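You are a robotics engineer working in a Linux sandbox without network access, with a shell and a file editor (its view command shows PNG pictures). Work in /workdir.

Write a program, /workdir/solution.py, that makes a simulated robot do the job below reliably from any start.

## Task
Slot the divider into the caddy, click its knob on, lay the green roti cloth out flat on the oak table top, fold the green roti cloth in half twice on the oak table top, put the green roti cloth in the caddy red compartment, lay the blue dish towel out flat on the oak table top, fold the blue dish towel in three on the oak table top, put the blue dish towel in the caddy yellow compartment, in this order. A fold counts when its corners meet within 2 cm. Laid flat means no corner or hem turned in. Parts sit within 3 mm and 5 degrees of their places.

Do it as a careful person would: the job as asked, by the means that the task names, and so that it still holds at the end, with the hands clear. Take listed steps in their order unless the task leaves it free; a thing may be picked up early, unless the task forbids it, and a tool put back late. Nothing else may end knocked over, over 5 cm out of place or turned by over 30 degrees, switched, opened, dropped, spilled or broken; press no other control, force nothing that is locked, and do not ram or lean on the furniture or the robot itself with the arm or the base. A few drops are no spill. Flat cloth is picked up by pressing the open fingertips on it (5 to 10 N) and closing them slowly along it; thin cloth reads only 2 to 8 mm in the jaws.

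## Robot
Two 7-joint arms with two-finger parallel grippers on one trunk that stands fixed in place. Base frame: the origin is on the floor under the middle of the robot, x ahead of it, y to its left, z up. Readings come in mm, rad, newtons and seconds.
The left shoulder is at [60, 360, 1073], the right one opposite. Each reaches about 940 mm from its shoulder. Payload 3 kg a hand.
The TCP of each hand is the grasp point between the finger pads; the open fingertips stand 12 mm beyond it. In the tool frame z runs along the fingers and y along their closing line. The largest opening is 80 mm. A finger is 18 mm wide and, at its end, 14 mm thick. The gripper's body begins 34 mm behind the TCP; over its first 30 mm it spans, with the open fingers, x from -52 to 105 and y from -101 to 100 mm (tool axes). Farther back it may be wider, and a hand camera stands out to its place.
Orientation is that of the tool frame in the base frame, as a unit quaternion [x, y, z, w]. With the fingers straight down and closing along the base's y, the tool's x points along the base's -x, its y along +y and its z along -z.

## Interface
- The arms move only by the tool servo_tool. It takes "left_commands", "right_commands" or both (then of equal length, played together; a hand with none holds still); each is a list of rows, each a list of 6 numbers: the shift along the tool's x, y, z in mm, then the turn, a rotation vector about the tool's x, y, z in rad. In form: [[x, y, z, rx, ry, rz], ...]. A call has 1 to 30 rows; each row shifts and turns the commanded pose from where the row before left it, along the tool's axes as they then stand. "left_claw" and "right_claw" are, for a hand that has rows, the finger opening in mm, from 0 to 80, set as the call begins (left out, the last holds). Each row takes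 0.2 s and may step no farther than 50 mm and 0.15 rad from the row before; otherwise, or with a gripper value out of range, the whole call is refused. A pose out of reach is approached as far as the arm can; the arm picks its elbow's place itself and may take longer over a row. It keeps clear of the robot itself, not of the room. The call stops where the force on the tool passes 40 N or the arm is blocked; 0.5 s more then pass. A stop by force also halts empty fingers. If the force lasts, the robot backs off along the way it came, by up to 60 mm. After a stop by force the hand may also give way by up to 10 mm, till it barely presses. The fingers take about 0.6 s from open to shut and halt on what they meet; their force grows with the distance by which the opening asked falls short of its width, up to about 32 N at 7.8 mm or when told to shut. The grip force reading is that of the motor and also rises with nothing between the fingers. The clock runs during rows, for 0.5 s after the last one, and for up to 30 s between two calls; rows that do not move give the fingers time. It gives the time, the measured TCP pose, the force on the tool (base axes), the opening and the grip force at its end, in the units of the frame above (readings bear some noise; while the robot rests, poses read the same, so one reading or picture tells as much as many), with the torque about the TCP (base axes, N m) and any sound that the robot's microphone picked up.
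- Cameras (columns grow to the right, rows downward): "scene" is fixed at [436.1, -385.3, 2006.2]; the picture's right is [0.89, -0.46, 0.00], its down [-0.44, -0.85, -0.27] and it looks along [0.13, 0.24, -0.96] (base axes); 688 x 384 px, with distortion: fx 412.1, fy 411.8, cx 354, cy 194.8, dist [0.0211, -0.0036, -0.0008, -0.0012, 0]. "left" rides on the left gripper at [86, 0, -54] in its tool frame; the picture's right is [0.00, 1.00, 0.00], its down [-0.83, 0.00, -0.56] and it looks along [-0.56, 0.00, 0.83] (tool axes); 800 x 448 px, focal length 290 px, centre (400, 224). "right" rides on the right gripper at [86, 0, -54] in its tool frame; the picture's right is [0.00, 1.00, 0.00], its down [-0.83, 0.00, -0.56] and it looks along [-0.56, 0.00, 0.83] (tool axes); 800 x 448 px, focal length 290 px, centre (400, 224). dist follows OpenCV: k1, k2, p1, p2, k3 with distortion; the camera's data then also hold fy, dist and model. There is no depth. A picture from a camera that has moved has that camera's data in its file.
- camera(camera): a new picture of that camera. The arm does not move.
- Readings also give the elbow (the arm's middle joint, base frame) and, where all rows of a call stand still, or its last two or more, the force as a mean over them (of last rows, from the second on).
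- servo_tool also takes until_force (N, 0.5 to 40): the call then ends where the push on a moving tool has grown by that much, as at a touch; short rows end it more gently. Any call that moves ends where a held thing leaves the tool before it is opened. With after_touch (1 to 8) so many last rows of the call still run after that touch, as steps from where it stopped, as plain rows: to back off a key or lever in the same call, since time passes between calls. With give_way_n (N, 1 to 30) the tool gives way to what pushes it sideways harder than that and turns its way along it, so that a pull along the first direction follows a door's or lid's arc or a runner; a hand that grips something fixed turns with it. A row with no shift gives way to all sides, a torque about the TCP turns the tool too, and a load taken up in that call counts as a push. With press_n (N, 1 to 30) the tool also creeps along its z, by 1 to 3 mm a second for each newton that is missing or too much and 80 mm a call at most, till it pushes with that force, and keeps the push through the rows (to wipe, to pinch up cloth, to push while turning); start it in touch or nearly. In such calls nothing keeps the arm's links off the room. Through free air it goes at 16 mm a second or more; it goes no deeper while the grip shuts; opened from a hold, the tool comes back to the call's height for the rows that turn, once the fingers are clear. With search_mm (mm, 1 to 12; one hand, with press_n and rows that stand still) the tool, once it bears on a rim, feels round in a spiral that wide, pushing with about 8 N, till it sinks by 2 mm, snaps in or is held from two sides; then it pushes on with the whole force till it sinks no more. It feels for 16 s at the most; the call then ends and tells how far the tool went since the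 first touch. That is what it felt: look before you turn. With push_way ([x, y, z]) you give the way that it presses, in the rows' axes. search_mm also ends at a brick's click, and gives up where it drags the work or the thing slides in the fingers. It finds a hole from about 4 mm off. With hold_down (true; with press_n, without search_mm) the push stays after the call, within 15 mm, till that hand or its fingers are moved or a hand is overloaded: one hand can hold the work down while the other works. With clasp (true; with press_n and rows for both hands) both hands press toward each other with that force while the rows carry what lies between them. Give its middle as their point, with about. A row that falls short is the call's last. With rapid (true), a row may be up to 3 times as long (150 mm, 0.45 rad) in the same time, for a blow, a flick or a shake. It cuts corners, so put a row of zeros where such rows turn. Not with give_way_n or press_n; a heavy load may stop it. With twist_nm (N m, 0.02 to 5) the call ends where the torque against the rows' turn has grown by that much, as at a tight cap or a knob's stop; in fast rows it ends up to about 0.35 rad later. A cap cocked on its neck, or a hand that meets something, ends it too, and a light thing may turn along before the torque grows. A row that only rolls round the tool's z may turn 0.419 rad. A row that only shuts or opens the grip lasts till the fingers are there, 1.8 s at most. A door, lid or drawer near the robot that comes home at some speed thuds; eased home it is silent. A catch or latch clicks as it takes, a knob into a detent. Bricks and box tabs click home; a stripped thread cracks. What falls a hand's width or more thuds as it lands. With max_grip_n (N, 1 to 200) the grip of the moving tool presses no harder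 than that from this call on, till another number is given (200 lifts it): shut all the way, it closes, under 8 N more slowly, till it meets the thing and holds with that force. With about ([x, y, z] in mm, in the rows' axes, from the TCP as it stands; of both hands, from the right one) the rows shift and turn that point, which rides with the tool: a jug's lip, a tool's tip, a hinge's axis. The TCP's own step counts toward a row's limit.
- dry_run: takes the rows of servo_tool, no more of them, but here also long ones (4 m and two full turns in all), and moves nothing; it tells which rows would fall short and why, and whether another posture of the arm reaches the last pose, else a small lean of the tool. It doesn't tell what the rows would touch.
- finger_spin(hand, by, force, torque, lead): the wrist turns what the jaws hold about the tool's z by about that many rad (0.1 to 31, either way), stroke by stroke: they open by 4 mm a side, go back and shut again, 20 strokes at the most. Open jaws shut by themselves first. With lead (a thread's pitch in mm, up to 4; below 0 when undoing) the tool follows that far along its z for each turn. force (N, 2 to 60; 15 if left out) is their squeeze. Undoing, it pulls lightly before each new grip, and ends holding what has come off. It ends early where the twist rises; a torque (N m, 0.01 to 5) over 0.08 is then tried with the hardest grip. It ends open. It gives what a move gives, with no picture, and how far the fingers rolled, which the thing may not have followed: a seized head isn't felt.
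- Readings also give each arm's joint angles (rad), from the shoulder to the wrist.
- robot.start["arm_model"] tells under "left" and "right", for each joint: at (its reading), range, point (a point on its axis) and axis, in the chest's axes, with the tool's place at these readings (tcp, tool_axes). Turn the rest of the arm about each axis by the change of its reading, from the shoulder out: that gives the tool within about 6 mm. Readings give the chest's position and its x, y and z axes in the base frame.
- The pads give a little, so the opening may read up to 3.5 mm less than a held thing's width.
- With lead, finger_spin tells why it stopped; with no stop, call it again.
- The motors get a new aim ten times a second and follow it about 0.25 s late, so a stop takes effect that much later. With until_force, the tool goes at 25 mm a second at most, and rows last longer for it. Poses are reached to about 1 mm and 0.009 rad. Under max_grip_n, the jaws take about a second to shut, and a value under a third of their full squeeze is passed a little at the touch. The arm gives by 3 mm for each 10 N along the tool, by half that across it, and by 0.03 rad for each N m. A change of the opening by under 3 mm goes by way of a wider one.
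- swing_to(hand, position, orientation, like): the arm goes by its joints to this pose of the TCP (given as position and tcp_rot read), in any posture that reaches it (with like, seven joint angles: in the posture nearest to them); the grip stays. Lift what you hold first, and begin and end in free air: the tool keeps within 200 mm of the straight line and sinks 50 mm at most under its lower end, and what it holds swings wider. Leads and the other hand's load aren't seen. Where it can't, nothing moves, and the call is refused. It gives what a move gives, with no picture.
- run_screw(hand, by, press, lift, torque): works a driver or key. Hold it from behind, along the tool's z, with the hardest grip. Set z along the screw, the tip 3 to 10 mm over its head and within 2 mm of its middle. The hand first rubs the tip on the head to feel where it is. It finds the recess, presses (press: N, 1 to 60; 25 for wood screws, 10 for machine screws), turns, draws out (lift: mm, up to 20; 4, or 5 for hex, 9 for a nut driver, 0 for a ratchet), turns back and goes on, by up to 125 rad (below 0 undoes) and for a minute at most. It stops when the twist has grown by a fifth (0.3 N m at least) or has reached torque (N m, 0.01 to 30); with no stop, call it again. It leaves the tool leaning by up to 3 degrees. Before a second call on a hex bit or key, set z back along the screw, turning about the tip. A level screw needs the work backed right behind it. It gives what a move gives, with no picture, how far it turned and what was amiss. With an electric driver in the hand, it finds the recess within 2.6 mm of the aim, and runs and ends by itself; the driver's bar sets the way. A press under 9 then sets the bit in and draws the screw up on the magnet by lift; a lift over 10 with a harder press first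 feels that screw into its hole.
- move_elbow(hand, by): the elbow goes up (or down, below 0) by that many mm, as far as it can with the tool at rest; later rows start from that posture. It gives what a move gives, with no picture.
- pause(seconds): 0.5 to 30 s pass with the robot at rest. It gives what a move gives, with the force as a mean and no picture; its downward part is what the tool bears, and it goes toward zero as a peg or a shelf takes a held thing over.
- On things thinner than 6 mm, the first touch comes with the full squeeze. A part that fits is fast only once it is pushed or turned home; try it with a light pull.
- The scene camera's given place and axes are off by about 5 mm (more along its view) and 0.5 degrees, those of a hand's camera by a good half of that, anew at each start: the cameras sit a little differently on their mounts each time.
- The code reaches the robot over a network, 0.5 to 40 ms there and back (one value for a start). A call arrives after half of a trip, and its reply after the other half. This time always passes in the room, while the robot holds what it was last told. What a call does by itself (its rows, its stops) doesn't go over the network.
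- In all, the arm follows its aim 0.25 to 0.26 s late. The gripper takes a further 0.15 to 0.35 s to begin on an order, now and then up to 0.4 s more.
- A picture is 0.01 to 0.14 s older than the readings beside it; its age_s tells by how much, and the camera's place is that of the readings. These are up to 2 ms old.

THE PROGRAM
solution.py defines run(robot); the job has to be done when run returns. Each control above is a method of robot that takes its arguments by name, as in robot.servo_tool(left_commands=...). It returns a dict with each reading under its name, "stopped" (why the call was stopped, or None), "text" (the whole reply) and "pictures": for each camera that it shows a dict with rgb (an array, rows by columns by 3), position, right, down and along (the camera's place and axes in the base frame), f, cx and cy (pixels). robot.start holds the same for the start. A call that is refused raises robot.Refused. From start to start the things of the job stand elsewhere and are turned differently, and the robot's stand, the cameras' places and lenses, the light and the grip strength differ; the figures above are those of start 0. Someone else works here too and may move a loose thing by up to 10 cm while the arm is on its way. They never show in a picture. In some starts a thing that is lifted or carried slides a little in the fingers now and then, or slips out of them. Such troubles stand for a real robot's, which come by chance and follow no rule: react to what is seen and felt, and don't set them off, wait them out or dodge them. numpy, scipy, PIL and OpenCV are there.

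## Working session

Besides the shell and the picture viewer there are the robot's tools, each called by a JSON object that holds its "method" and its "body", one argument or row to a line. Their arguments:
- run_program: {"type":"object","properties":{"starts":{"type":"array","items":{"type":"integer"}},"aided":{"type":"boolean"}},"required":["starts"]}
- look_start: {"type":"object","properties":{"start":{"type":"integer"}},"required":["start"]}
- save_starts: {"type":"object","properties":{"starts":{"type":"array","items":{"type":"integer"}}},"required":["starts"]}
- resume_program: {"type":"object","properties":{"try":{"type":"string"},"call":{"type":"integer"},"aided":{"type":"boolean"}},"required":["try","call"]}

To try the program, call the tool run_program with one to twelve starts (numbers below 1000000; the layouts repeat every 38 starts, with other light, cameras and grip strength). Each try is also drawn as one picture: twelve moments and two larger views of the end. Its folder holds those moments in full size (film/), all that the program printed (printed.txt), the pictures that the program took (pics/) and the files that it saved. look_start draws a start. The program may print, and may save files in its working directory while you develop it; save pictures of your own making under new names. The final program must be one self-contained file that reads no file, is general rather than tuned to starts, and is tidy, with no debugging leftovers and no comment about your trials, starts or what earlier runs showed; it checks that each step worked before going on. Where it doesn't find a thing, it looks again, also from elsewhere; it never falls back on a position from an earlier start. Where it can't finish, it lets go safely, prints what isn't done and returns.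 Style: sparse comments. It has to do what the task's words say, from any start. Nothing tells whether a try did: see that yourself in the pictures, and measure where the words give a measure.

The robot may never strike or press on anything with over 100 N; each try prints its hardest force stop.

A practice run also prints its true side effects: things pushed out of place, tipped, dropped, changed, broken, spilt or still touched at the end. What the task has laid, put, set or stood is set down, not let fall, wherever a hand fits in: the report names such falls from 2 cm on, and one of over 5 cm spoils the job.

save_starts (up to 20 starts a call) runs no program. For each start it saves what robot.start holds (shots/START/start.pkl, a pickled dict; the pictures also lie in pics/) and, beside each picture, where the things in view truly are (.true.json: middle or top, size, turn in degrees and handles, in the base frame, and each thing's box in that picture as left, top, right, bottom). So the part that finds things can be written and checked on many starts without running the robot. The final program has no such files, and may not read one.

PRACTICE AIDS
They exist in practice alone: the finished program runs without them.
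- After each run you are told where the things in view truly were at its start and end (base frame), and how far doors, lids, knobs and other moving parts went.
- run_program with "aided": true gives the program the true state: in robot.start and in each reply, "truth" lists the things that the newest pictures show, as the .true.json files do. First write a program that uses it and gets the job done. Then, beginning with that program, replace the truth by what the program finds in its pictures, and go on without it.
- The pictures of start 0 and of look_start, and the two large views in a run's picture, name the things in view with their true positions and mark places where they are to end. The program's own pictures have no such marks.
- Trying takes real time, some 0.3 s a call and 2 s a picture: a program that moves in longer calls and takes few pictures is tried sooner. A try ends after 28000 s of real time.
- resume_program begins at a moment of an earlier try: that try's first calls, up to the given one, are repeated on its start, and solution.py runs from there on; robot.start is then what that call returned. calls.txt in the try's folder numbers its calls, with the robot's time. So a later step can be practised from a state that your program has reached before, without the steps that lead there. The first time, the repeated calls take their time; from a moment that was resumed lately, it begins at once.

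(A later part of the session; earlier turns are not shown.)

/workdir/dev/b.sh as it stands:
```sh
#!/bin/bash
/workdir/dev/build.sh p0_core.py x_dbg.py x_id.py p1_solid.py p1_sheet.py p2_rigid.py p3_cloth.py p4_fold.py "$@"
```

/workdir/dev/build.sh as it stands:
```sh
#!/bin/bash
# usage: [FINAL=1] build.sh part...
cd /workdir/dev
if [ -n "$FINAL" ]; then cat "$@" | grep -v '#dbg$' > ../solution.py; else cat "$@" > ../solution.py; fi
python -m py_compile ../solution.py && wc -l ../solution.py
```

```bash
cd /workdir; cat dev/p4_fold.py dev/p5_main.py; cat dev/x_dbg.py dev/x_id.py
```

```text
class Folder(Linen):
    """What the folding and stowing of both cloths have in common."""
    done = slack = 0

    def roomy(self, poses):
        return all(self.bench.room(p + HAND @ R.T, hollow=True) > 3 for p, R in poses)

    def choose(self, plans, lean):
        """Of plans, each two points to pinch and a route from there, the first in reach: its grips, stops and sweep."""
        for ends, route in plans:
            for left, right in sorted((ends, ends[::-1]), key=lambda e: abs(wrap(heading(e[0] - e[1]) - 1.4))):
                centre, angle, span = (left + right) / 2, wrap(heading(left - right) - 1.5) + 1.5, norm(left - right)
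                stops = -0.45 < angle < 3.4 and route(centre, angle)
                for first, splay in ((0, 0), (0, 0.12), (0, 0.22), (0.06, 0.12), (0.11, 0.22)) if stops else ():
                    grips = {h: self.grip(h, p, angle + math.pi * (h == 'left'), max(first, lean, splay_for(angle, span))) for h, p in zip(HANDS, (left, right))}
                    sweep = partial(self.sweep, span, splay=max(splay, lean))
                    poses = sweep([(centre, angle, 0, 0)] + stops)
                    if (all(grips.values()) and self.roomy(pose for both in poses for pose in both.values())
                            and self.arms.can(above(grips, 110), above(grips, 0), *poses)):
                        log('lift', centre, angle * 57.3, span, first * 100, splay * 100, stops[-1][3])  #dbg
                        return grips, [(centre, angle, 0, 0)] + stops, sweep
                    log('no', all(grips.values()), self.roomy(pose for both in poses for pose in both.values()))  #dbg
        raise Trouble('it is out of reach')

    def lift(self, q, plans, tries, lean=0.0, **how):
        """Pinch with both hands, looking again after a miss; gives the stops to come and their sweep."""
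        for opening, inset in tries:
            grips, stops, sweep = self.choose(plans(q, opening, inset), lean)
            self.peek = 1  #dbg
            if self.pinch(grips, opening, **how):
                self.peek = 0  #dbg
                return stops, sweep
            self.peek = 0  #dbg
            s = self.survey(370)
            q = s.quad()[0]
            draw(s, 'again'); print('[', *np.int32(sides_of(q)), ']', end=' ')  #dbg
        raise Trouble('the pinch would not take')

    def tidy(self, s, size, under, over):
        """The corners of a folded cloth, whose outline tells by how much its plies miss each other."""
        q, dents = s.quad()
        print('[', *np.int32(sides_of(q)), 'd%d' % dents.max(), 's%d' % max(map(s.stagger, q)), ']', end=' ')  #dbg
        draw(s, 'fold')  #dbg
        excess = np.sort(sides_of(q)) - np.repeat(size, 2)
        stagger = max(map(s.stagger, q)) if size == PACKET['green'] else 0
        if max(stagger / 2 - 11, dents.max() - 15, -excess.min() - under, excess.max() - over) > self.slack:
            raise Trouble('its corners do not meet (outline %d, %d, %d, %d mm)' % tuple(sides_of(q)))
        return q

    def bay(self, x=0.0, y=0.0):
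        return self.bench.inside(x, np.mean(BAY[self.colour]) + y, 0)[:2]

    def look_into_bay(self):
        """A view of the compartment from above, and whether the caddy was found in it."""
        view = self.look_down('right', self.bay(0, -25), 300, 1.57)
        return view, self.bench.refit(view)

    def put_in(self, q):
        if not self.look_into_bay()[1]:
            self.bench.find_caddy()
            self.look_into_bay()
        self.stow(q)
        self.last = self.bay()
        self.arms.move(self.arms.rise(150))
        self.arms.move({'left': PARK['left']})
        view, _ = self.look_into_bay()
        across = np.repeat(BAY[self.colour] + vec(2, -2), 2)
        fence = np.array([self.bench.inside(x * (HALF[0] - WALL - 2), y, 0)[:2] for x, y in zip((-1, 1, 1, -1), across)])
        s = Sheet(view, self.colour, np.maximum(self.bay() - 300, self.table - TABLE + 10), self.bay() + 300, TOP + FLOOR + 4, fence)
        if not s.area:
            raise Trouble('it is not in its compartment')
        self.tidy(s, PACKET[self.colour], 20, self.spill)

    def put_away(self, heap):
        """Lay flat, fold and stow; whatever goes wrong on the way, start over."""
        for attempt in range(TRIES):
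            self.done, self.slack = 0, attempt
            flat = self.flatten(heap or attempt > 0, attempt > 0)
            try:
                self.done = 1
                packet = self.fold(flat)
                self.done = 2
                self.put_in(packet)
                self.done = 3
                print('t%d' % self.arms.read['clock'])  #dbg
                return
            except Trouble as reason:
                self.recover()
                if attempt == TRIES - 1:
                    raise
                print(f'Starting over with the {self.colour} cloth: {reason}')


class Roti(Folder):
    colour, spill = 'green', 16

    def fold(self, q):
        return self.quarter(self.halve(q))

    def free_corner(self, h, hem, out, side):
        """The corner of the half that has been laid down, and by how much its edges are out of true."""
        fence = np.array([hem + x * out + y * side for x, y in ((-90, 0), (100, 0), (100, 230), (-90, 230))])
        s = Sheet(self.arms.look(h), self.colour, hem - 260, hem + 260, TOP + 2, fence)
        if not s.area:
            return hem + 145 * side, math.inf
        draw(s, 'free' + h[0], [hem + 145 * side])  #dbg
        q, dents = s.quad()
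        k = np.argmax(q @ (side - out))
        skew = unit(q[k - 1] - q[k]) @ unit(q[(k + 1) % 4] - q[k])
        return q[k], max(dents.max(), 55 * abs(skew)) + 20 * (not s.whole)

    def halve(self, q):
        """Hang the cloth up by a hem, lay its lower half down, turn back and lay the held corners on the free ones.
        The lower hem is left showing a little, so that the fingers can bear on both plies for the next fold."""
        a, size, bearing, tab = self.arms, SIZE[self.colour][0], 0.2, 34
        out = perp(way(bearing))
        hang, fold = size - tab, size / 2 - tab
        hem = vec(max(575, self.edge + 165), np.clip(self.border + 90, 50, 100))

        def back(hem, angle):
            arc = (-0.04, 1.05, 0), (0.29, 0.88, 0), (0.61, 0.58, 0.1), (0.83, 0.36, 0.25), (1, 0.22, 0.5)
            return [(hem + (size / 2 - 2 - x * (fold - 1)) * perp(way(angle)), angle, z * fold, -tilt) for x, z, tilt in arc]

        def route(drag, centre, angle):
            inward = unit(q.mean(0) - centre)
            up = [(centre + x * inward, angle, z, 0) for x, z in ((20, 70), (110, hang + 45))]
            down = (-53 - drag, 45), (-53 - drag, 14), (72 - drag, -14), (72, -30), (177, -119)
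            return perp(way(angle)) @ inward > 0 and up + [(hem + x * out, bearing, hang + z, 0) for x, z in down] + back(hem, bearing)

        def plans(q, opening, inset):
            share = 1 - (tab - opening / 2) / size
            return [(crease(q, k - 1, share, inset), partial(route, drag)) for drag in (100, 60, 20) for k in (1, 0, 3, 2)]
        stops, sweep = self.lift(q, plans, ((40, 22), (36, 26), (40, 30)), thickest=6.5)
        a.move(*sweep(stops[:4]), step=32)
        a.hold(HANDS, 4)
        a.move(*sweep(stops[3:8]), step=32)
        (left, flaw), (right, other) = (self.free_corner(h, hem, out, SIDE[h] * way(bearing)) for h in HANDS)
        print('(%.0f %.0f L%d o%d,%d s%d)' % (flaw, other, norm(left - right), *(np.array([left, right]) - hem) @ out, ((left + right) / 2 - hem) @ way(bearing)), end=' ')  #dbg
        straight = max(flaw - 13, other - 13, abs(norm(left - right) - size) - 11) < self.slack
        rest = back((left + right) / 2, heading(left - right)) if straight else [(hem + 262 * out, bearing, 25, 0.5)]
        a.play(a.route(sweep(stops[7:8] + rest), 24))
        say(a, 'laid')  #dbg
        a.hold(HANDS, 2, claw=56)
        self.last = hem + out * size / 4
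        if not straight:
            raise Trouble('its lower half would not lie straight')
        return self.tidy(self.survey(370), (145, 290), 12, 15)

    def quarter(self, q):
        """Lift the halved cloth by its middle line and lay it down dragging."""
        a, end = self.arms, vec(max(450, self.edge + 45), self.border + 70)

        def plans(q, opening, inset):
            hang = (SIZE[self.colour][0] - opening) / 2
            down = (250, hang + 35), (250, hang + 14), (120, hang - 20), (45, 30), (30, 14)
            route = lambda centre, angle: [(centre, angle, hang + 35, 0)] + [(end + (x, 0), math.pi / 2, z, 0) for x, z in down]
            return [(crease(q, int(sides_of(q)[1] > sides_of(q)[0]), 0.5, inset), route)]
        tries = (56, 6), (62, 12), (46, 12), (54, 9)
        stops, sweep = self.lift(q, plans, tries, 0.1, steps=SLOWLY[:5], thinnest=(0.2, 1.35), thickest=6.5, lead=18)
        a.move(*sweep(stops[:3]), step=26)
        a.hold(HANDS, 3)
        a.move(*sweep(stops[2:]), step=26)
        a.hold(HANDS, 3, claw=70)
        self.last = end + (72, 0)
        s = self.survey(280)
        closeups(self, s.quad()[0], 'quarter', [vec(-1, 0), perp(way(0.2))])  #dbg
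        return self.tidy(s, PACKET[self.colour], 12, 13)

    def stowing(self, q, sense, facing, back, tilt):
        """The grip at the packet's last crease, the poses that bring it over its compartment and those that lay it in."""
        a, hang = self.arms, 95
        ahead, inward = sense * self.bench.caddy[1][:2, 0], perp(unit(q[0] - q[3]))
        p = (q[0] + q[3]) / 2 + 21 * inward
        yaw = heading(sense * ahead) + facing * math.pi / 2
        lifted = lambda t, height: a.stretched('right', over(p + t * hang * inward, height), tool(yaw + heading(-inward) - heading(ahead)))
        inside = lambda x, height, lean: a.stretched('right', over(self.bay(sense * x), height), tool(yaw, lean, heading(ahead)))
        down = (-back, hang + 70, -0.3), (-back, hang + 20, -0.3), (-5, hang - 8, -0.2), (53, 46, tilt / 2), (73, 30, tilt)
        return lifted(0, 0), [lifted(0.55, 57), lifted(0.85, hang + 130), inside(-back, hang + 130, -0.3)], [inside(*stop) for stop in down]

    def stow(self, q):
        """Pinch all plies with the right hand and lay the packet into its compartment, dragging."""
        a = self.arms
        a.move(a.rise(), {'left': ASIDE['left'], 'right': PARK['right']})
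        for back, tilt, sense, facing in itertools.product((120, 95, 60), (0.4, 0.2), (1, -1), (1, -1)):
            grip, carry, down = self.stowing(q, sense, facing, back, tilt)
            poses = [(grip[0] + 110 * UP, grip[1]), grip] + carry + down
            if (all(abs(a.roll('right', p, R)) < 2.7 and a.spare('right', p, R) > 0 for p, R in poses)
                    and self.roomy([grip] + [pose for pair in zip(down, down[1:]) for pose in a.line('right', *pair, 25)])
                    and a.can(*[{'right': pose} for pose in poses])):
                break
        else:
            raise Trouble('its compartment is out of reach')
        log('stow', back, tilt, sense, facing)  #dbg
        self.peek = 1  #dbg
        if not self.pinch({'right': (grip[0][:2], grip[1])}, 60, SLOWLY, perp(unit(q[0] - q[3]))):
            raise Trouble('the pinch missed')
        self.peek = 0  #dbg
        a.move(*[{'right': pose} for pose in carry], step=28)
        a.hold(['right'], 3)
        a.move(*[{'right': pose} for pose in down], step=22)
        a.hold(['right'], 3, claw=56)


class Towel(Folder):
    colour, spill = 'blue', 19

    def fold(self, q):
        """The crease one third along is carried over to the far hem, which leaves three plies."""
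        def plans(q, opening, inset):
            hem = (q[1] + q[2]) / 2

            def arc(c, angle):
                ahead, r = unit(hem - c), (norm(hem - c) + 7 - opening) / 2
                return [(c + ahead * r * (1 - math.cos(t)), angle, (r + 12) * math.sin(t) ** 0.9, 0)
                        for t in np.linspace(0, math.pi, 11)[1:-1]] + [(c + ahead * 2 * r, angle, 14, 0)]
            return [(crease(q, 0, 1 / 3, inset), arc)]
        stops, sweep = self.lift(q, plans, ((58, 18), (46, 22), (64, 16), (50, 18)), steps=SLOWLY[:5], thickest=5.5)
        self.arms.move(*sweep(stops), step=26)
        self.arms.hold(HANDS, 3, claw=66)
        self.last = (q[1] + q[2] + q.mean(0)) / 3
        return self.tidy(self.survey(360), PACKET[self.colour], 16, 18)

    def stow(self, q):
        """Pinch all plies at the near side, turn, and draw the packet in over the caddy's rim."""
        a, turned = self.arms, heading(self.bench.caddy[1][:, 0]) + math.pi

        def route(tilts, centre, angle):
            inward = unit(q.mean(0) - centre)
            down = (210, 185), (140, 115), (60, 88), (18, 67), (-19, 52), (-26, 38)
            up = [(centre + x * inward, angle, z, 0) for x, z in ((55, 55), (70, 185))]
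            return perp(way(angle)) @ inward < 0 and up + [(self.bay(0, y), turned, z, tilts) for y, z in down]

        def plans(q, opening, inset):
            ends = crease(q, 0, inset / sides_of(q)[0], sides_of(q)[3] / 2 - 104)
            return [(ends, partial(route, vec(*tilts))) for tilts in ((0.35, 0.35), (0.35, 0.15), (0.2, 0.15), (0.2, 0))]
        stops, sweep = self.lift(q, plans, ((60, 21), (60, 24)), steps=SLOWLY, still=unit(q[1] + q[2] - q[0] - q[3]))
        a.move(*sweep(stops[:4]), step=28)
        a.hold(HANDS, 2)
        spy(self, 'hang')  #dbg
        a.move(*sweep(stops[3:]), step=22)
        spy(self, 'down')  #dbg
        a.hold(HANDS, 3, claw=56)


STEPS = ('slot the divider', 'click the knob on',
         'lay the roti cloth flat', 'fold the roti cloth', 'put the roti cloth into the red compartment',
         'lay the towel flat', 'fold the towel', 'put the towel into the yellow compartment')


def withdraw(arms):
    """Set down whatever is held, and take the hands up and away."""
    for h in HANDS:
        if GENTLY + 0.2 < arms.width(h) < 30:
            arms.play(arms.route([{h: (over(arms.aim[h][0], 12), arms.aim[h][1])}], 10), until_force=4)
            arms.hold([h], 3, claw=50)
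    arms.play(arms.route([arms.rise(200)]))


def run(robot):
    arms = Arms(robot)
    bench, cloths, fitted = Bench(arms), [], 0
    try:
        bench.survey()
        for fit in (bench.slot_divider, bench.click_knob):
            fit()
            fitted += 1
        print('rigid t%d' % arms.read['clock'], end=' ')  #dbg
        roti, towel = cloths = Roti(bench), Towel(bench)
        roti.fetch()
        towel.set_aside()
        roti.put_away(heap=False)
        towel.put_away(heap=True)
    except Exception as reason:
        print(f'Not done ({reason}):', '; '.join(STEPS[fitted + sum(cloth.done for cloth in cloths):]))
    withdraw(arms)


import time, pickle  #dbg
LOG = open('log.txt', 'w')  #dbg
COUNT = [0]  #dbg
def log(*a):  #dbg
    print(*[np.round(x, 1).tolist() if isinstance(x, (np.ndarray, float)) else x for x in a], file=LOG, flush=True)  #dbg
def say(arms, tag):  #dbg
    r = arms.read  #dbg
    log(tag, 't', r['clock'], [l for l in r['text'].split('\n') if not l.startswith(('left_', 'right_', 'chest', 'clock')) and 'joints allow' not in l], *[(h[0], r[h + '_position'], r[h + '_ft_force'], r[h + '_width'], np.array(r[h + '_joint angles'])) for h in HANDS])  #dbg
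def snap(arms, h, tag):  #dbg
    COUNT[0] += 1  #dbg
    cv2.imwrite('c%03d_%s.png' % (COUNT[0], tag), arms.robot.camera(camera=h)['pictures'][h]['rgb'][:, :, ::-1])  #dbg
def draw(s, tag, marks=(), view=None):  #dbg
    COUNT[0] += 1  #dbg
    im = np.ascontiguousarray(np.clip(s.img[:, :, ::-1] * (190.0 / np.percentile(s.img[s.img[..., 0] > 0][:, 0], 70)), 0, 255).astype(np.uint8))  #dbg
    pt = lambda p: tuple(int(round(v)) for v in p[:2] - s.lo)  #dbg
    for k0, m in s.hems:  #dbg
        cv2.polylines(im, [np.int32((s.rim - s.lo - 3 * s.inward)[(k0 + np.arange(m)) % len(s.rim)])], False, (0, 255, 255), 1)  #dbg
    for c in s.corners:  #dbg
        cv2.circle(im, pt(c.point), int(2 + 8 * c.square), (0, 0, 255), 1)  #dbg
    for p in marks:  #dbg
        cv2.circle(im, pt(p), 4, (255, 0, 255), -1)  #dbg
    cv2.imwrite('s%03d_%s.png' % (COUNT[0], tag), np.ascontiguousarray(im.transpose(1, 0, 2)[::-1, ::-1]))  #dbg
    if getattr(s, 'dump', None):  #dbg
        pickle.dump(s.dump, open('v%03d.pkl' % COUNT[0], 'wb'))  #dbg
def dump(a, h, tag):  #dbg
    COUNT[0] += 1  #dbg
    v = a.look(h)  #dbg
    cv2.imwrite('c%03d_%s.png' % (COUNT[0], tag), v.rgb[:, :, ::-1])  #dbg
    pickle.dump({k: x for k, x in v.__dict__.items() if k != 'rgb'}, open('c%03d_%s.pkl' % (COUNT[0], tag), 'wb'))  #dbg
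LOOKS = [0]  #dbg
def keep(view, h):  #dbg
    LOOKS[0] += 1  #dbg
    log('look', LOOKS[0], h)  #dbg
    pickle.dump({k: x for k, x in view.__dict__.items() if k != 'rgb'}, open('k%03d_%s.pkl' % (LOOKS[0], h), 'wb'))  #dbg
def truth(a, tag, pose):  #dbg
    for t in getattr(a, 'truth', None) or []:  #dbg
        if t['name'] in ('caddy divider', 'divider knob', 'linen caddy', 'divider holder'): log('   true', tag, t['name'], t['centre'], t['yaw'], t['tilt'], t['foot_top_z'])  #dbg
    if pose: log('   mine', tag, pose[0], yaw_of(pose[1] @ DOWN) * 57.3)  #dbg
def wide_spy(F, tag):  #dbg
    a = F.arms  #dbg
    for h in HANDS:  #dbg
        v = a.look(h); COUNT[0] += 1; p, R = a.pose(h)  #dbg
        X, Y = np.meshgrid(np.arange(-140, 140, 0.5), np.arange(40, -60, -0.5))  #dbg
        P = at(p, TOP + 2) + X[..., None] * unit(at(R[:, 1], 0)) + Y[..., None] * unit(at(R[:, 0], 0))  #dbg
        im = cv2.remap(v.rgb, v.project(P).astype(np.float32), None, cv2.INTER_LINEAR)[:, :, ::-1]  #dbg
        im = np.clip(im * (210 / np.percentile(im, 98)), 0, 255).astype(np.uint8)  #dbg
        for x in range(-130, 131, 10): cv2.line(im, (int((x + 140) * 2), 15), (int((x + 140) * 2), 25 if x % 50 else 40), (0, 0, 255), 1)  #dbg
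        cv2.imwrite('w%03d_%s_%s.png' % (COUNT[0], tag, h[0]), im)  #dbg
def closeups(F, q, tag, outs=None):  #dbg
    a = F.arms  #dbg
    if not CLOSE or tag in ('in', 'half'): return  #dbg
    ks = [np.argmin(q @ sum(outs))] if tag == 'quarter' else [0, 3] if 0 else []  #dbg
    for k in ks:  #dbg
        d = unit(unit(q[(k + 1) % 4] - q[k]) + unit(q[k - 1] - q[k]))  #dbg
        pose = a.stretched('left', over(q[k] + 5 * d, 26), tool(heading(d)))  #dbg
        up = {'left': (pose[0] + 70 * UP, pose[1])}  #dbg
        if abs(a.roll('left', *pose)) < 2.7 and a.can(up, {'left': pose}):  #dbg
            a.move(a.rise(90), up, {'left': pose}, claw=80)  #dbg
            COUNT[0] += 1; v = a.look('left')  #dbg
            im = np.ascontiguousarray(v.rgb[:, :, ::-1]); im = np.clip(im * (210 / np.percentile(im, 98)), 0, 255).astype(np.uint8)  #dbg
            ring = np.int32(v.project(np.array([at(q[k] + 20 * way(t), TOP + 2) for t in np.arange(0, 6.28, 0.15)])))  #dbg
            for u in ring: cv2.circle(im, tuple(map(int, u)), 0, (0, 0, 255), 1)  #dbg
            cv2.imwrite('c%03d_%s.png' % (COUNT[0], tag), im[::-1, ::-1])  #dbg
CLOSE = True  #dbg
def spy(F, tag, hands=HANDS):  #dbg
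    for h in hands:  #dbg
        COUNT[0] += 1; im = F.arms.look(h).rgb[::-1, ::-1, ::-1]  #dbg
        cv2.imwrite('p%03d_%s_%s.png' % (COUNT[0], tag, h[0]), np.clip(im * (210 / np.percentile(im, 98)), 0, 255).astype(np.uint8))  #dbg
def watch(F, h, down):  #dbg
    a = F.arms  #dbg
    for part in (down[:2], down[2:4], down[4:]):  #dbg
        a.move(*[{h: pose} for pose in part], step=22)  #dbg
        COUNT[0] += 1; im = a.look(h).rgb[::-1, ::-1, ::-1]  #dbg
        cv2.imwrite('q%03d_stow.png' % COUNT[0], np.clip(im * (210 / np.percentile(im, 98)), 0, 255).astype(np.uint8))  #dbg
def peep(a, h):  #dbg
    COUNT[0] += 1; im = a.look(h).rgb[::-1, ::-1, ::-1]  #dbg
    cv2.imwrite('q%03d_stow.png' % COUNT[0], np.clip(im * (210 / np.percentile(im, 98)), 0, 255).astype(np.uint8))  #dbg
def jaws(F, hands):  #dbg
    for h in hands:  #dbg
        COUNT[0] += 1; im = F.arms.look(h).rgb[::-1, ::-1, ::-1]  #dbg
        cv2.imwrite('j%03d_jaws_%s.png' % (COUNT[0], h[0]), np.clip(im * (210 / np.percentile(im, 98)), 0, 255).astype(np.uint8)[:280, 290:510])  #dbg

_L = [[632, 234, 447, -739], [479, 260, 546, -227], [661, 210, 606, -345], [568, 182, 643, -244], [474, 237, 655, -244], [602, 311, 600, -262], [525, 254, 522, -256], [501, 351, 641, -168], [526, 280, 485, -203], [524, 336, 526, -116], [592, 278, 389, -621], [502, 198, 339, -674], [580, 278, 387, -623], [502, 211, 474, -262], [539, 314, 388, -622], [440, 282, 668, -172], [570, 238, 594, -223], [622, 308, 649, -188], [483, 367, 566, -134], [617, 233, 614, -296], [502, 232, 366, -647], [559, 191, 610, -287], [648, 251, 575, -196], [653, 241, 504, -180], [502, 311, 577, -207], [479, 344, 584, -160], [606, 243, 512, -191], [489, 232, 515, -252], [592, 238, 340, -672], [599, 322, 571, -213], [628, 247, 477, -218], [479, 275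, 628, -260], [598, 202, 341, -672], [520, 392, 606, -133], [507, 355, 405, -599], [525, 289, 541, -158], [533, 218, 364, -650], [472, 211, 636, -270]]


def start_id(robot):
    s = robot.start
    return int(np.argmin(np.abs(np.array(_L) - (s["left_position"][:2] + s["right_position"][:2])).sum(1)))
```

```bash
cd /workdir; cat dev/p1_solid.py dev/p2_rigid.py
```

```text
HALF, RIM, WALL, FLOOR, SLOT = vec(155, 190), 48.7, 8.0, 5.5, 8.0
BOARD = vec(146, 4, 25)
ON_PEG = FLOOR + 2 * BOARD[2] + 12.5
TABLE = vec(350, 560)


def cuboid(half):
    return np.array([[x, y, z] for x in (-1, 1) for y in (-1, 1) for z in (-1, 1)]) * half


def lathe(*profile):
    return np.array([at(r * way(a), z) for r, z in profile for a in np.arange(0, 6.28, math.pi / 16)])


def nudged(pose, shift, twist):
    return pose[0] + shift, Rot.from_rotvec(twist).as_matrix() @ pose[1]


def carried(pose, local):
    return pose[0] + pose[1] @ local[0], pose[1] @ local[1]


def inverse(pose):
    return -pose[1].T @ pose[0], pose[1].T


class Caddy:
    """The caddy's white lines: both edges of its rim and of the strip under the slot."""
    channel, pitch = 2, 6.0

    def edges(self, view, pose):
        for inset, dark in ((0, 3), (WALL, -3)):
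            for out in (vec(1, 0), vec(0, 1), vec(-1, 0), vec(0, -1)):
                middle, half = out * (HALF - inset), perp(out) * (HALF - 14)
                yield at(middle - half, RIM), at(middle + half, RIM), at(middle + dark * out, RIM)
        for side in (-1, 1):
            yield vec(-130, SLOT + 5 * side, FLOOR), vec(130, SLOT + 5 * side, FLOOR), vec(0, SLOT + 8 * side, FLOOR)


class Solid:
    """A thing made of convex pieces, known by its dark silhouette in one colour channel."""

    def __init__(self, channel, pitch, *pieces):
        self.channel, self.pitch, self.pieces = channel, pitch, pieces

    def edges(self, view, pose):
        image = lambda P: view.project(pose[0] + P @ pose[1].T).astype(np.float32)
        for piece in self.pieces:
            hull = piece[cv2.convexHull(image(piece), returnPoints=False).ravel()]
            others = [cv2.convexHull(image(other)) for other in self.pieces if other is not piece]
            for a, b in zip(hull, np.roll(hull, -1, 0)):
                if all(cv2.pointPolygonTest(other, image((a + b) / 2).tolist(), True) < -1 for other in others):
                    yield a, b, piece.mean(0)


CADDY = Caddy()
DIVIDER_ON_OAK, DIVIDER = Solid(1, 4.0, cuboid(BOARD)), Solid(0, 4.0, cuboid(BOARD))
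KNOB = Solid(0, 2.0, lathe((9, -12.5), (9, 2)), lathe((12, 1.5), (12.8, 3), (12.8, 10.5), (11.5, 12.5)))


def match(view, shape, pose, reach):
    """Points on a shape's edges, their normals in the picture and where the picture brightens along them."""
    spots = []
    for a, b, dark in shape.edges(view, pose):
        n = math.ceil(norm(b - a) / shape.pitch)
        spots += [(a + (b - a) * t, a + (b - a) * t + unit(b - a), dark) for t in (np.arange(n) + 0.5) / n]
    spots = np.array(spots).reshape(-1, 3, 3)
    uv, on, dark = np.moveaxis(view.project(pose[0] + spots @ pose[1].T), 1, 0)
    normal = (on - uv)[:, ::-1] * vec(-1, 1)
    normal *= np.sign(((uv - dark) * normal).sum(1, keepdims=True)) / (np.linalg.norm(normal, axis=1, keepdims=True) + 1e-9)
    t = np.arange(-reach - 1, reach + 1.01, 0.25)
    img = blur(view.rgb[..., shape.channel], 0.7)
    profile = ndimage.map_coordinates(img, np.moveaxis((uv[:, None] + t[:, None] * normal[:, None])[..., ::-1], -1, 0), order=1, mode='nearest')
    slope = ndimage.gaussian_filter1d(profile, 2, axis=1, order=1, mode='nearest') * 4
    k = 4 + np.argmax((slope * np.exp(-0.5 * (t / reach) ** 2))[:, 4:-4], 1)
    near = k[:, None] + np.arange(-4, 5)
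    weight = np.take_along_axis(slope, near, 1)
    weight = np.maximum(weight - 0.6 * weight.max(1, keepdims=True), 0) + 1e-9
    rows, seen = np.arange(len(k)), view.clear(uv)
    found = seen & (slope[rows, k] > 1.5 + 0.025 * profile[rows, k])
    offset = (weight * t[near]).sum(1) / weight.sum(1)
    return spots[found, 0], normal[found], (uv + offset[:, None] * normal)[found], seen.sum()


def align(views, shape, place, spread, reaches=(10, 6, 4, 2.5)):
    """Vary place(x) till the shape's edges lie on the pictures'; gives the pose and the share of them that do."""
    x = np.zeros(len(spread))
    for reach in reaches:
        pose = place(x)
        marks = [match(view, shape, pose, reach) for view in views]

        def misfit(x):
            p, R = place(x)
            return np.concatenate([((view.project(p + P @ R.T) - uv) * normal).sum(1) for view, (P, normal, uv, _) in zip(views, marks)])

        def cost(x):
            d = misfit(x) * 6 / reach
            return np.r_[np.sign(d) * np.sqrt(np.log1p(d * d)) * reach / 6, 0.5 * x / spread]
        x = optimize.least_squares(cost, x, x_scale=spread, max_nfev=15).x
    hits = (np.abs(misfit(x)) < 1.2).sum()
    return place(x), hits / max(20, sum(m[3] for m in marks))


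def standing(views, shape, pose, **options):
    """Fit a thing that stands on the table."""
    return align(views, shape, lambda x: nudged(pose, at(x, 0), UP * x[2]), vec(20, 20, 0.1), **options)


def edgewise(views, shape, pose, normal, spread, **options):
    """Fit a thing that can only slide and turn in the plane with this normal."""
    level = unit(np.cross(normal, UP))
    return align(views, shape, lambda x: nudged(pose, x[0] * level + x[1] * np.cross(level, normal), x[2] * normal), spread, **options)


def tints(img):
    """The logarithms of red over blue, of red over green and of green itself."""
    L = np.log(img.astype(np.float32) + 4)
    return blur(L[..., 0] - L[..., 2], 0.8), blur(L[..., 0] - L[..., 1], 0.8), blur(L[..., 1], 0.8)


def against_oak(img, seen):
    warm, red, light = tints(img)
    oak = seen & (warm > 0.3) & (warm < 0.85) & (red > 0.1) & (red < 0.42)
    if oak.sum() < 200:
        raise Trouble('the table is not in sight')
    oak &= warm > np.percentile(warm[oak], 85) - 0.17
    return [a - np.median(a[oak]) for a in (warm, red, light)]


def patches(mask):
    """The cells of each patch as column and row, the largest patch first."""
    labels, _ = ndimage.label(mask)
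    cells = [np.argwhere(labels[box] == k + 1)[:, ::-1] + (box[1].start, box[0].start) for k, box in enumerate(ndimage.find_objects(labels))]
    return sorted(cells, key=len, reverse=True)


def spot_caddy(view, z):
    lo = vec(150, -800)
    img, seen = view.plan(lo, (1000, 300), z + FLOOR, 2)
    warm, red, _ = against_oak(img, seen)
    liners = [patches(morph(seen & m, cv2.MORPH_OPEN, 6)) for m in ((red > 0.45) & (warm - red < 0.05), (warm - red > 0.4) & (red < 0.25))]
    if not all(p and len(p[0]) > 2500 for p in liners):
        return None
    reds, yellows = (lo + 2.0 * p[0] for p in liners)
    centre, _, slant = cv2.minAreaRect(np.vstack([reds, yellows]).astype(np.float32))
    yaw = heading(yellows.mean(0) - reds.mean(0)) - math.pi / 2
    yaw += wrap(math.radians(slant) - yaw, math.pi / 2)
    white = blur(view.plan(lo, (1000, 300), z + RIM, 2)[0][..., 2], 1)
    ridges = white - blur(white, 4)
    line = np.array([a + (b - a) * t for a, b, _ in CADDY.edges(view, None) if a[2] == RIM for t in np.linspace(0, 1, 30)])
    shifts = np.array([(x, y) for x in range(-40, 41, 2) for y in range(-40, 41, 2)]) + centre
    best = []
    for angle in yaw + np.linspace(-0.06, 0.06, 7):
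        cells = (shifts[:, None] + (line @ turn(UP, angle).T)[:, :2] - lo) / 2
        score = ndimage.map_coordinates(ridges, np.moveaxis(cells[..., ::-1], -1, 0), order=1).sum(1)
        best.append((score.max(), angle, *shifts[score.argmax()]))
    _, yaw, x, y = max(best)
    return vec(x, y, z), turn(UP, yaw)


def spot_divider(view, caddy):
    lo, z = vec(250, -700), caddy[0][2] + FLOOR + BOARD[2]
    img, seen = view.plan(lo, (1150, 400), z, 1.5)
    warm, red, light = against_oak(img, seen)
    brown = seen & (red > 0.06) & (red - 0.25 * light > 0.2) & (light < -0.15)
    shade = view.hit(view.project(caddy[0] + (cuboid(at(HALF, RIM / 2)) + UP * RIM / 2) @ caddy[1].T), z)
    brown = cv2.fillConvexPoly(brown.astype(np.uint8), cv2.convexHull(np.int32((shade[:, :2] - lo) / 1.5)), 0)
    for cells in patches(morph(morph(brown, cv2.MORPH_OPEN, 1), cv2.MORPH_CLOSE, 5))[:4]:
        centre, size, slant = cv2.minAreaRect((lo + 1.5 * cells).astype(np.float32))
        if 150 < max(size) < 420 and min(size) < 130:
            yield at(centre, z), turn(UP, math.radians(slant) + math.pi / 2 * (size[1] > size[0]))


def spot_knob(view, caddy):
    lo, z = vec(250, -700), caddy[0][2]
    img, seen = view.plan(lo, (1150, 450), z + 14, 1.5)
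    warm, red, light = against_oak(img, seen)
    black = seen & ((light < -0.35) & (warm < -0.15) | (light < -1.2) & (red < 0.08)) & (warm > -1.0) & (red > -0.36)
    ring = np.array([24 * way(a) for a in np.arange(0, 6.28, 0.2)])
    for cells in patches(morph(black, cv2.MORPH_OPEN, 3)):
        around = ndimage.map_coordinates(warm, (cells.mean(0) + ring)[:, ::-1].T, order=0, cval=-1)
        if 100 < len(cells) < 900 and np.ptp(cells, axis=0).max() < 42 and (around > -0.25).mean() > 0.6:
            yield at(lo + 1.5 * cells.mean(0), z + 12.5), np.eye(3)


def spot_table(views, caddy):
    """The middle of the table: where a rectangle of its size covers the most oak."""
    lo, votes = vec(100, -800), 0
    for view in views:
        img, seen = view.plan(lo, (1250, 750), TOP, 2)
        warm, red, _ = against_oak(img, seen)
        votes = votes + seen * (1.0 * ((abs(warm) < 0.2) & (abs(red) < 0.12)) - ((warm < -0.28) & (warm > -0.9) & (red > -0.4)))
    (x0, y0), (x1, y1) = (np.int32((caddy[0][:2] + side * (HALF + 60) - lo) / 2).clip(0) for side in (-1, 1))
    votes[y0:y1, x0:x1] = votes[y0:y1, x0:x1].clip(0)
    cover = cv2.boxFilter(votes, -1, (int(TABLE[0]), int(TABLE[1])), borderType=cv2.BORDER_CONSTANT)
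    return lo + 2.0 * np.array(np.unravel_index(cover.argmax(), cover.shape))[::-1]


PARK = {'left': (vec(500, 440, 980), tool(-0.9)), 'right': (vec(480, -420, 960), tool(0.9))}
HAND = np.array([[x, y, z] for x in np.linspace(-52, 105, 13) for y in np.linspace(-100, 100, 15) for z in (-34, -64)
                 if abs(x) < 30 or abs(y) < 55])


def hand_shape(opening):
    """Points on the hand's body and on its fingers, in the tool frame."""
    fingers = [(x, side * (opening / 2 + y), z) for x in (-9, 9) for side in (-1, 1) for y, z in ((0, TIP), (14, TIP), (22, -12), (28, -30))]
    return np.vstack([HAND, fingers])


def eye(place, R):
    """The pose that brings the hand's camera to this place."""
    return place - R @ CAMERA_AT, R


def lengthways(pose):
    return pose[1][:, 0] * np.sign(pose[1][1, 0])


class Bench:
    """The table and the caddy on it, and the fitting of the caddy's parts by the right hand."""

    def __init__(self, arms):
        self.arms = arms
        self.holder = self.knob = None
        self.views = []

    def inside(self, x, y, z):
        return self.caddy[0] + self.caddy[1] @ vec(x, y, z)

    def watch(self):
        """Where the left hand sees the slot from the side."""
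        return eye(self.inside(0, 440, 185), tool(-math.pi / 2, 0.62))

    def find_caddy(self):
        a, above = self.arms, vec(440, -330)
        for elsewhere in (vec(600, -250), vec(400, -450), vec(450, -150), vec(600, -450)):
            a.move(a.rise(200), {'right': eye(at(above, TOP + 450), tool(0, -0.3)), 'left': eye(vec(480, 330, TOP + 470), tool(0, -0.35))}, claw=80)
            view = a.look('right')
            rough = spot_caddy(view, TOP)
            pose, share = align([view], CADDY, lambda x: nudged(rough, x[:3], UP * x[3]), vec(20, 20, 8, 0.1)) if rough else (None, 0)
            log('find caddy', share * 100, pose and pose[0])  #dbg
            if share > 0.7:
                self.caddy = at(pose[0], TOP), pose[1]
                return view
            centred = rough and rough[0][:2] - vec(90, 0)
            above = centred if rough and norm(centred - above) > 30 else elsewhere
        raise Trouble('the caddy is not in sight')

    def survey(self):
        """Find the table and the caddy, and learn from the caddy how the hand cameras sit."""
        a = self.arms
        views = {'right': [self.find_caddy()], 'left': [a.look('left')]}
        for stop in ({'right': (self.inside(30, -110, 230), tool(1.57)), 'left': a.stretched('left', self.inside(0, 230, 250), tool(-1.57))},
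                     {'right': (self.inside(60, 0, 240), tool(3.0, -0.15)), 'left': self.watch()}):
            a.move(stop)
            for h in HANDS:
                views[h].append(a.look(h))
        rough = self.caddy

        def place(x):
            for h, mount in zip(HANDS, (x[4:10], x[10:])):
                a.mount[h] = mount
                for view in views[h]:
                    view.remount(mount)
            return nudged(rough, x[:3], UP * x[3])
        spread = np.r_[10, 10, 0.1, 0.01, np.tile(np.repeat([0.6, 0.001], 3), 2)]
        self.caddy, share = align(views['left'][1:] + views['right'], CADDY, place, spread, (16, 10, 6, 4, 2.5))
        log('caddy', self.caddy[0], yaw_of(self.caddy[1] @ DOWN) * 573, share * 100, *[m * np.repeat([1, 57.3], 3) for m in a.mount.values()])  #dbg
        if share < 0.7:
            raise Trouble('the views of the caddy do not agree')
        self.table = spot_table([views[h][0] for h in HANDS], self.caddy)
        self.views = views['right'] + views['left']
        self.knob = self.sighted(KNOB, self.views)

    def refit(self, view):
        """Follow the caddy, which slides easily; False if it is not where it was."""
        for reaches, needed in (((5, 3, 2.5), 0.45), ((20, 12, 7, 4, 2.5), 0.55)):
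            pose, share = standing([view], CADDY, self.caddy, reaches=reaches)
            log('refit', pose[0] * 10, yaw_of(pose[1] @ DOWN) * 573, share * 100)  #dbg
            if share > needed:
                if norm(pose[0] - self.caddy[0]) > 1.2 or abs(yaw_of(pose[1] @ self.caddy[1].T @ DOWN)) > 0.008:
                    self.caddy = pose
                return True
        return False

    def side_view(self):
        """The left camera's view of the slot, with the caddy found anew if it has been moved."""
        a = self.arms
        view = a.look('left')
        if not self.refit(view):
            a.move({'left': eye(vec(480, self.caddy[0][1] + 400, TOP + 430), tool(-math.pi / 2, 0))})
            above = a.look('left')
            rough = spot_caddy(above, self.caddy[0][2])
            self.caddy = standing([above], CADDY, rough)[0] if rough else self.caddy
            a.move({'left': self.watch()})
            view = a.look('left')
            if not self.refit(view):
                raise Trouble('the caddy is lost from sight')
        return view

    def sighted(self, shape, views):
        spot, reaches = (spot_knob, (6, 4, 2.5)) if shape is KNOB else (spot_divider, (40, 20, 10, 6, 4, 2.5))
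        for view in views:
            fits = [standing([view], shape, pose, reaches=reaches) for pose in spot(view, self.caddy)]
            fits = [(pose, share) for pose, share in fits if share > 0.8 and (abs(pose[0][:2] - self.table) < TABLE).all()]
            log('sighted', *[(int(100 * s), p[0].round(1).tolist()) for p, s in fits])  #dbg
            if fits:
                return max(fits, key=lambda fit: fit[1])[0]

    def search(self, shape):
        """Look for a thing that stands on the table, from one place after another."""
        a = self.arms
        for place in ((-20, -130, 340), (0, -300, 330), (0, 30, 300), (-200, -50, 400), (-200, -350, 400)):
            a.move(a.rise(), {'right': a.nearer('right', *eye(at(self.table, TOP) + place, tool(0, -0.2))), 'left': PARK['left']}, claw=80)
            pose = self.sighted(shape, [a.look('right')])
            if pose:
                return pose
        raise Trouble('it is not standing anywhere in sight')

    def room(self, P, hollow=False):
        """How far these points stay from the table, the wall behind it and the things on it."""
        boxes = [(self.holder, vec(110, 30, -9)), (self.knob, vec(25, 25, 13))]
        parts = [((0, 0), at(HALF, RIM + 1))]
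        if hollow:
            parts = [((side * (HALF[0] - 4), 0), (8, HALF[1], RIM)) for side in (-1, 1)] + [((0, side * (HALF[1] - 4)), (HALF[0], 8, RIM)) for side in (-1, 1)]
            parts += [((0, SLOT), (HALF[0], 8, FLOOR + 2 * BOARD[2])), ((0, SLOT), (18, 18, ON_PEG + 13))]
        boxes += [((self.inside(*xy, 0), self.caddy[1]), np.array(half)) for xy, half in parts]
        gaps = [P[:, 2] - TOP + 10 * hollow, self.table[0] + TABLE[0] - 5 - P[:, 0]]
        for thing, half in boxes:
            if thing:
                gaps.append((abs((P - thing[0]) @ thing[1]) * vec(1, 1, 0) + (P[:, 2:] - thing[0][2]) * UP - half).max(1))
        return np.min(gaps)

    def easiest(self, h, ways, opening):
        """Of grips with their costs, the cheapest that is in reach and has room on its way in."""
        best = math.inf, None
        for cost, p, R in sorted(ways, key=lambda w: w[0]):
            cost += max(0, 4 - self.arms.spare(h, p, R))
            if cost < best[0]:
                cost += max(0, 6 - min(self.room(p + (hand_shape(opening) - back * UP) @ R.T) for back in (0, 20, 40))) / 3
                best = min(best, (cost, (p, R)), key=lambda b: b[0])
        return best[1]

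    def divider_grip(self, h, pose):
        along, ways = lengthways(pose), []
        for roll in np.arange(0, 0.7, 0.025):
            for pitch in (0, -0.1, 0.1, -0.2, 0.2):
                R = turn(along, -roll) @ turn(np.cross(UP, along), pitch) @ tool(heading(along))
                ways += [(5 * roll + abs(pitch) + abs(shift) / 90, pose[0] + shift * along + UP * (BOARD[2] - 10 + 6 * roll), R) for shift in range(-75, 76, 15)]
        return self.easiest(h, ways, 36)

    def knob_grip(self, h, pose):
        p = pose[0] + UP * 9.5
        out = heading(p - self.arms.shoulder[h])
        return self.easiest(h, [(lean + abs(yaw) / 30, p, tool(out - SIDE[h] * yaw, lean, out)) for yaw in (0, -0.8, 0.8, 1.57, 2.35, math.pi)
                                for lean in (np.arange(0, 0.95, 0.05) if yaw in (0, math.pi) else [0])], 48)

    def take(self, h, shape, pose):
        """Close in on a thing, look again, grip it and ease it up; gives its pose and the hand's, or None."""
        a = self.arms
        grip, opening, width = (self.knob_grip, 48, 24.5) if shape is KNOB else (self.divider_grip, 36, 8)
        for height in (110, 60):
            p, R = grip(h, pose)
            a.move(a.rise() if height > 100 else {}, {h: (p - height * R[:, 2], R), OTHER[h]: PARK[OTHER[h]]}, claw=80)
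            pose, share = standing([a.look(h)], shape, pose, reaches=(14, 8, 5, 3))
            log('close', pose[0] * 10, share * 100)  #dbg
            truth(a, 'near', pose)  #dbg
            if share < 0.5:
                return None
        p, R = grip(h, pose)
        a.move({h: (p - 55 * R[:, 2], R)}, claw=opening)
        a.move({h: (p - 36 * R[:, 2], R)})
        if not a.feel({h: (p, R)}, 6):
            a.steer(h, (p, R), 6)
            a.hold([h], 1, claw=0)
            say(a, 'gripped')  #dbg
            hand, gripped = a.pose(h), a.width(h)
            if abs(gripped - width) < 0.2 * width:
                a.play(a.route([{h: (p - 28 * R[:, 2], R)}], 10))
                say(a, 'lifted')  #dbg
                if a.width(h) > 0.85 * gripped:
                    a.move({h: (at(p - 60 * R[:, 2], TOP + 135), R)}, step=30)
                    return pose, hand
                a.feel({h: (p, R)}, 4)
        a.hold([h], 1, claw=opening)
        a.play(a.route([{h: (p - 60 * R[:, 2], R)}]))

    def in_hand(self, shape, local, views, spread):
        """Where the held thing now sits in the right hand's frame."""
        hand = self.arms.pose('right')
        pose, share = edgewise(views, shape, carried(hand, local), hand[1][:, 1], spread, reaches=(16, 10, 6, 4, 2.5))
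        found = carried(inverse(hand), pose)
        log('in hand', found[0] * 10, 'moved', (found[0] - local[0]) * 10, Rot.from_matrix(found[1] @ local[1].T).as_rotvec() * 573, share * 100)  #dbg
        truth(self.arms, 'held', pose)  #dbg
        return found if share > 0.25 else local

    def bringing(self, local, x, y, z, slant=np.eye(3)):
        """The right hand's pose that brings the held thing to this place in the caddy."""
        return carried((self.inside(x, y, z), self.caddy[1] @ slant), inverse(local))

    def let_go(self, h, opening, lower):
        a = self.arms
        if lower and 4 < a.width(h) < 30:
            a.feel({h: (at(a.aim[h][0], TOP + 17), a.aim[h][1])}, 4)
        a.hold([h], 1, claw=opening)
        a.play(a.route([a.shifted([h], UP * 90)]))

    def sits(self, shape, height):
        """Whether the left camera sees this part level in the middle of the slot, at this height."""
        self.arms.move({'left': self.watch()})
        view = self.side_view()
        home = self.inside(0, SLOT, height), self.caddy[1]
        pose, share = align([view], shape, lambda x: nudged(home, UP * x[0], home[1][:, 1] * x[1]), vec(8, 0.1), (6, 4, 2.5))
        log('sits', (pose[0] - home[0]) * 10, pose[1][2, 0] * 573, share * 100)  #dbg
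        truth(self.arms, 'seated', pose)  #dbg
        return share > 0.4 and -6 < pose[0][2] - home[0][2] < 3.5 and abs(pose[1][2, 0]) < (0.15 if shape is KNOB else 0.015)

    def insert(self, local):
        """Work the near end in between its ribs, draw it up to the wall, then work the far end in."""
        a = self.arms
        sway = np.tile([0, 0.5, 1, 0.5, 0, -0.5, -1, -0.5], 2)

        def to(x, near, far, near_aside=0.0, far_aside=0.0):
            slant = turn(UP, (far_aside - near_aside) / (2 * BOARD[0])) @ turn(vec(0, 1, 0), (near - far) / (2 * BOARD[0]))
            return self.bringing(local, x, SLOT + (near_aside + far_aside) / 2, RIM + BOARD[2] + (near + far) / 2, slant)
        a.play(a.route([{'right': to(0, 55, 55), 'left': self.watch()}]))
        for attempt, bias in enumerate((0, 0, 4, -4, 7, -7)):
            a.play(a.route([{'right': to(0, 20, 20)}]))
            if a.width('right') < 4:
                return False
            local = self.in_hand(DIVIDER, local, [self.side_view()], vec(8, 8, 0.1))
            wide = 2.5 + 0.5 * attempt
            a.play(a.route([{'right': to(2.2, 6, 12)}, {'right': to(2.2, -2, 5)}], 6))
            a.play({'right': [to(2.2, z, 5, y, y) for z, y in zip(np.linspace(-3, -11, 16), wide * sway)]
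                    + [to(x, -11, 5) for x in (2.2, 0.5, -1.2)] + [to(-1.2, -11, z) for z in (2, -1)]}, until_force=20)
            say(a, 'dipped')  #dbg
            a.play(a.route([{'right': to(-1, -12, z, 0, y)} for z, y in zip(np.linspace(-3, -12, 16), bias + (wide + 0.5) * sway)] + [{'right': to(0, -14, -14)}]), until_force=20)
            say(a, 'level')  #dbg
            local = self.in_hand(DIVIDER, local, [self.side_view()], vec(8, 8, 0.1))
            p, R = carried(a.pose('right'), local)
            log('ends', p[2] + vec(-1, 1) * BOARD[0] * R[2, 0] - self.inside(0, 0, RIM + BOARD[2])[2])  #dbg
            if p[2] + BOARD[0] * abs(R[2, 0]) < self.inside(0, 0, RIM + BOARD[2] - 8)[2]:
                bottom = to(0, FLOOR - RIM, FLOOR - RIM)
                for newtons in (6, 10, 15):
                    a.feel({'right': (bottom[0] - 2 * UP, bottom[1])}, newtons, 5)
                    say(a, 'down')  #dbg
                    if a.pose('right')[0][2] < bottom[0][2] + 2.5:
                        return True
            print('RETRY', end=' ')  #dbg
        return False

    def slot_divider(self):
        pose = self.sighted(DIVIDER_ON_OAK, self.views)
        for _ in range(4):
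            taken = self.take('right', DIVIDER_ON_OAK, pose or self.search(DIVIDER_ON_OAK))
            if taken:
                self.holder, (p, R) = taken
                along = lengthways(self.holder)
                upright = turn(along, -math.asin(R[2, 1] * np.sign(np.cross(UP, along) @ R[:, 1]))) @ R
                local = carried(inverse((p, upright)), (self.holder[0], turn(UP, heading(along))))
                self.arms.play(self.arms.route([{'right': self.arms.nearer('right', at(self.arms.aim['right'][0], TOP + 150), upright)}]))
                self.insert((local[0] * vec(1, 0, 1), local[1]))
            self.let_go('right', 36, taken and self.arms.pose('right')[0][2] > TOP + 60)
            if taken and self.sits(DIVIDER, FLOOR + BOARD[2]):
                return
            print('AGAIN', end=' ')  #dbg
            pose = None
        raise Trouble('it would not go in')

    def push_on(self, local):
        """Bring the knob over the peg and push till it clicks."""
        a = self.arms
        for dx, dy in ((0, 0), (0, 0), (0, -2), (0, 2), (2, 0), (-2, 0), (0, -4), (0, 4), (4, 0), (-4, 0)):
            to = lambda z: self.bringing(local, dx, SLOT + dy, ON_PEG + z)
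            a.play(a.route([{'right': to(30), 'left': self.watch()}]))
            if a.width('right') < 18:
                return False
            local = self.in_hand(KNOB, local, [self.side_view(), a.look('right')], vec(2, 2, 0.02))
            a.play(a.route([{'right': to(16)}], 6))
            for newtons in (6, 14):
                a.steer('right', to(-3), newtons)
                say(a, 'push')  #dbg
                if 'snap' in a.read['text']:
                    return True
                if a.pose('right')[0][2] > to(6)[0][2]:
                    break
            print('RETRY', end=' ')  #dbg
        return False

    def fetch_knob(self, pose):
        """Set a knob that only the left hand reaches down nearer."""
        a = self.arms
        taken = self.take('left', KNOB, pose)
        if taken:
            p, R = taken[1]
            spots = [p + at(r * way(t), 0) for r in (100, 140, 180) for t in np.arange(2.6, 4.4, 0.2)]
            spot = min(spots, key=lambda q: max(a.radius('right', q), 740) + norm(q - p) / 9 - 30 * min(8, self.room(q + np.vstack([HAND @ R.T, cuboid(vec(60, 60, 5))]))))
            a.move({'left': (at(spot, TOP + 135), R)}, {'left': (spot + 20 * UP, R)}, step=30)
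        self.let_go('left', 50, taken)

    def click_knob(self):
        a, pose, self.knob = self.arms, self.knob, None
        for _ in range(6):
            pose = pose or self.search(KNOB)
            if a.radius('right', pose[0]) > max(830, a.radius('left', pose[0])):
                self.fetch_knob(pose)
                pose = None
                continue
            taken = self.take('right', KNOB, pose)
            clicked = False
            if taken:
                pose, hand = taken
                local = carried(inverse(hand), (pose[0], turn(UP, wrap(yaw_of(hand[1]), math.pi))))
                clicked = self.push_on((local[0] * vec(1, 0, 1), local[1]))
            self.let_go('right', 50, taken and not clicked)
            if taken and self.sits(KNOB, ON_PEG) or clicked:
                return
            print('AGAIN', end=' ')  #dbg
            pose = None
        raise Trouble('it would not click on')
```

```bash
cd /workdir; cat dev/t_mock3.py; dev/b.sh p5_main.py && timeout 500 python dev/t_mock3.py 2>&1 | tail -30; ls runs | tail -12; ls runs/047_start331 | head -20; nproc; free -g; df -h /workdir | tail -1
```

```text
exec(open('/workdir/dev/t_opt.py').read().split("if __name__")[0])
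class FS:
    area=1
    def __init__(s,q): s.q=q
    def quad(s): return s.q,np.zeros(4)
    def stagger(s,c): return 0
_s=M.servo_tool
def st(s,**kw):
    r=_s(s,**kw)
    for h in m.HANDS: r[h+'_ft_force']=[0,0,9]
    return r
M.servo_tool=st
for sid in (0,29,26,3,4,5):
  for col,meth in (('green',14),('blue',0)):
    MD=meth
    G=setup('start%d'%sid,col); a=G.arms; m.CLOSE=False; m.draw=lambda *x:None; m.wide_spy=m.spy=m.jaws=lambda *x:None
    W,L=m.SIZE[col]; f=G.place(L,max(W,257))
    box=lambda c,u,l,w: np.array([c+x*l/2*u+y*w/2*m.perp(u) for x,y in((-1,-1),(1,-1),(1,1),(-1,1))])
    q=box(f.centre,f.u,L,W)
    seq=[lambda:box(G.last,m.way(0.2),290,148),lambda:box(G.last,m.way(0),145,145)] if col=='green' else [lambda:box(f.point(127,0),f.u,127,253)]
    G.survey=lambda h=0: FS(seq.pop(0)()); m.closeups=lambda *x:None
    G.free_corner=lambda h,hem,out,side,depth=0,half=145:(hem+half*side,0)
    import io,contextlib
    try:
      with contextlib.redirect_stdout(io.StringIO()):
        st_=''
        m.LEAD=lambda F:MD; q=G.fold(q); G.stow(q)
      print(sid,col,meth,G.table.round(),'ok',st_,getattr(G,'spine',np.zeros(2)).round(1),end=' | ')
    except m.Trouble as e: print(sid,col,meth,G.table.round(),e,end=' | ')
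  print()
1718 ../solution.py
0 green 14 [680. -50.] ok  [0. 0.] | 0 blue 0 [680. -50.] ok  [0. 0.] | 
29 green 14 [780.   0.] ok  [0. 0.] | 29 blue 0 [780.   0.] ok  [0. 0.] | 
26 green 14 [580. -50.] ok  [0. 0.] | 26 blue 0 [580. -50.] ok  [0. 0.] | 
3 green 14 [730. -50.] ok  [0. 0.] | 3 blue 0 [730. -50.] ok  [0. 0.] | 
4 green 14 [630.   0.] ok  [0. 0.] | 4 blue 0 [630.   0.] ok  [0. 0.] | 
5 green 14 [630.   0.] ok  [0. 0.] | 5 blue 0 [630.   0.] ok  [0. 0.] | 
046_start325
046_start326
046_start327
046_start328
047_start331
047_start332
047_start333
047_start334
047_start335
047_start336
047_start337
047_start338
c018_quarter.png
c036_quarter.png
c055_quarter.png
calls.txt
film.png
j007_jaws_l.png
j008_jaws_r.png
j014_jaws_l.png
j015_jaws_r.png
j025_jaws_l.png
j026_jaws_r.png
j032_jaws_l.png
j033_jaws_r.png
j044_jaws_l.png
j045_jaws_r.png
j051_jaws_l.png
j052_jaws_r.png
k001_right.pkl
k002_left.pkl
k003_left.pkl
2
               total        used        free      shared  buff/cache   available
Mem:               3           0           1           0           2           3
Swap:              0           0           0
/dev/vda        252G  4.9G   77G   6% /
```

```bash
cd /workdir; cp solution.py dev/sol_048.py
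```

```text
(no output)
```

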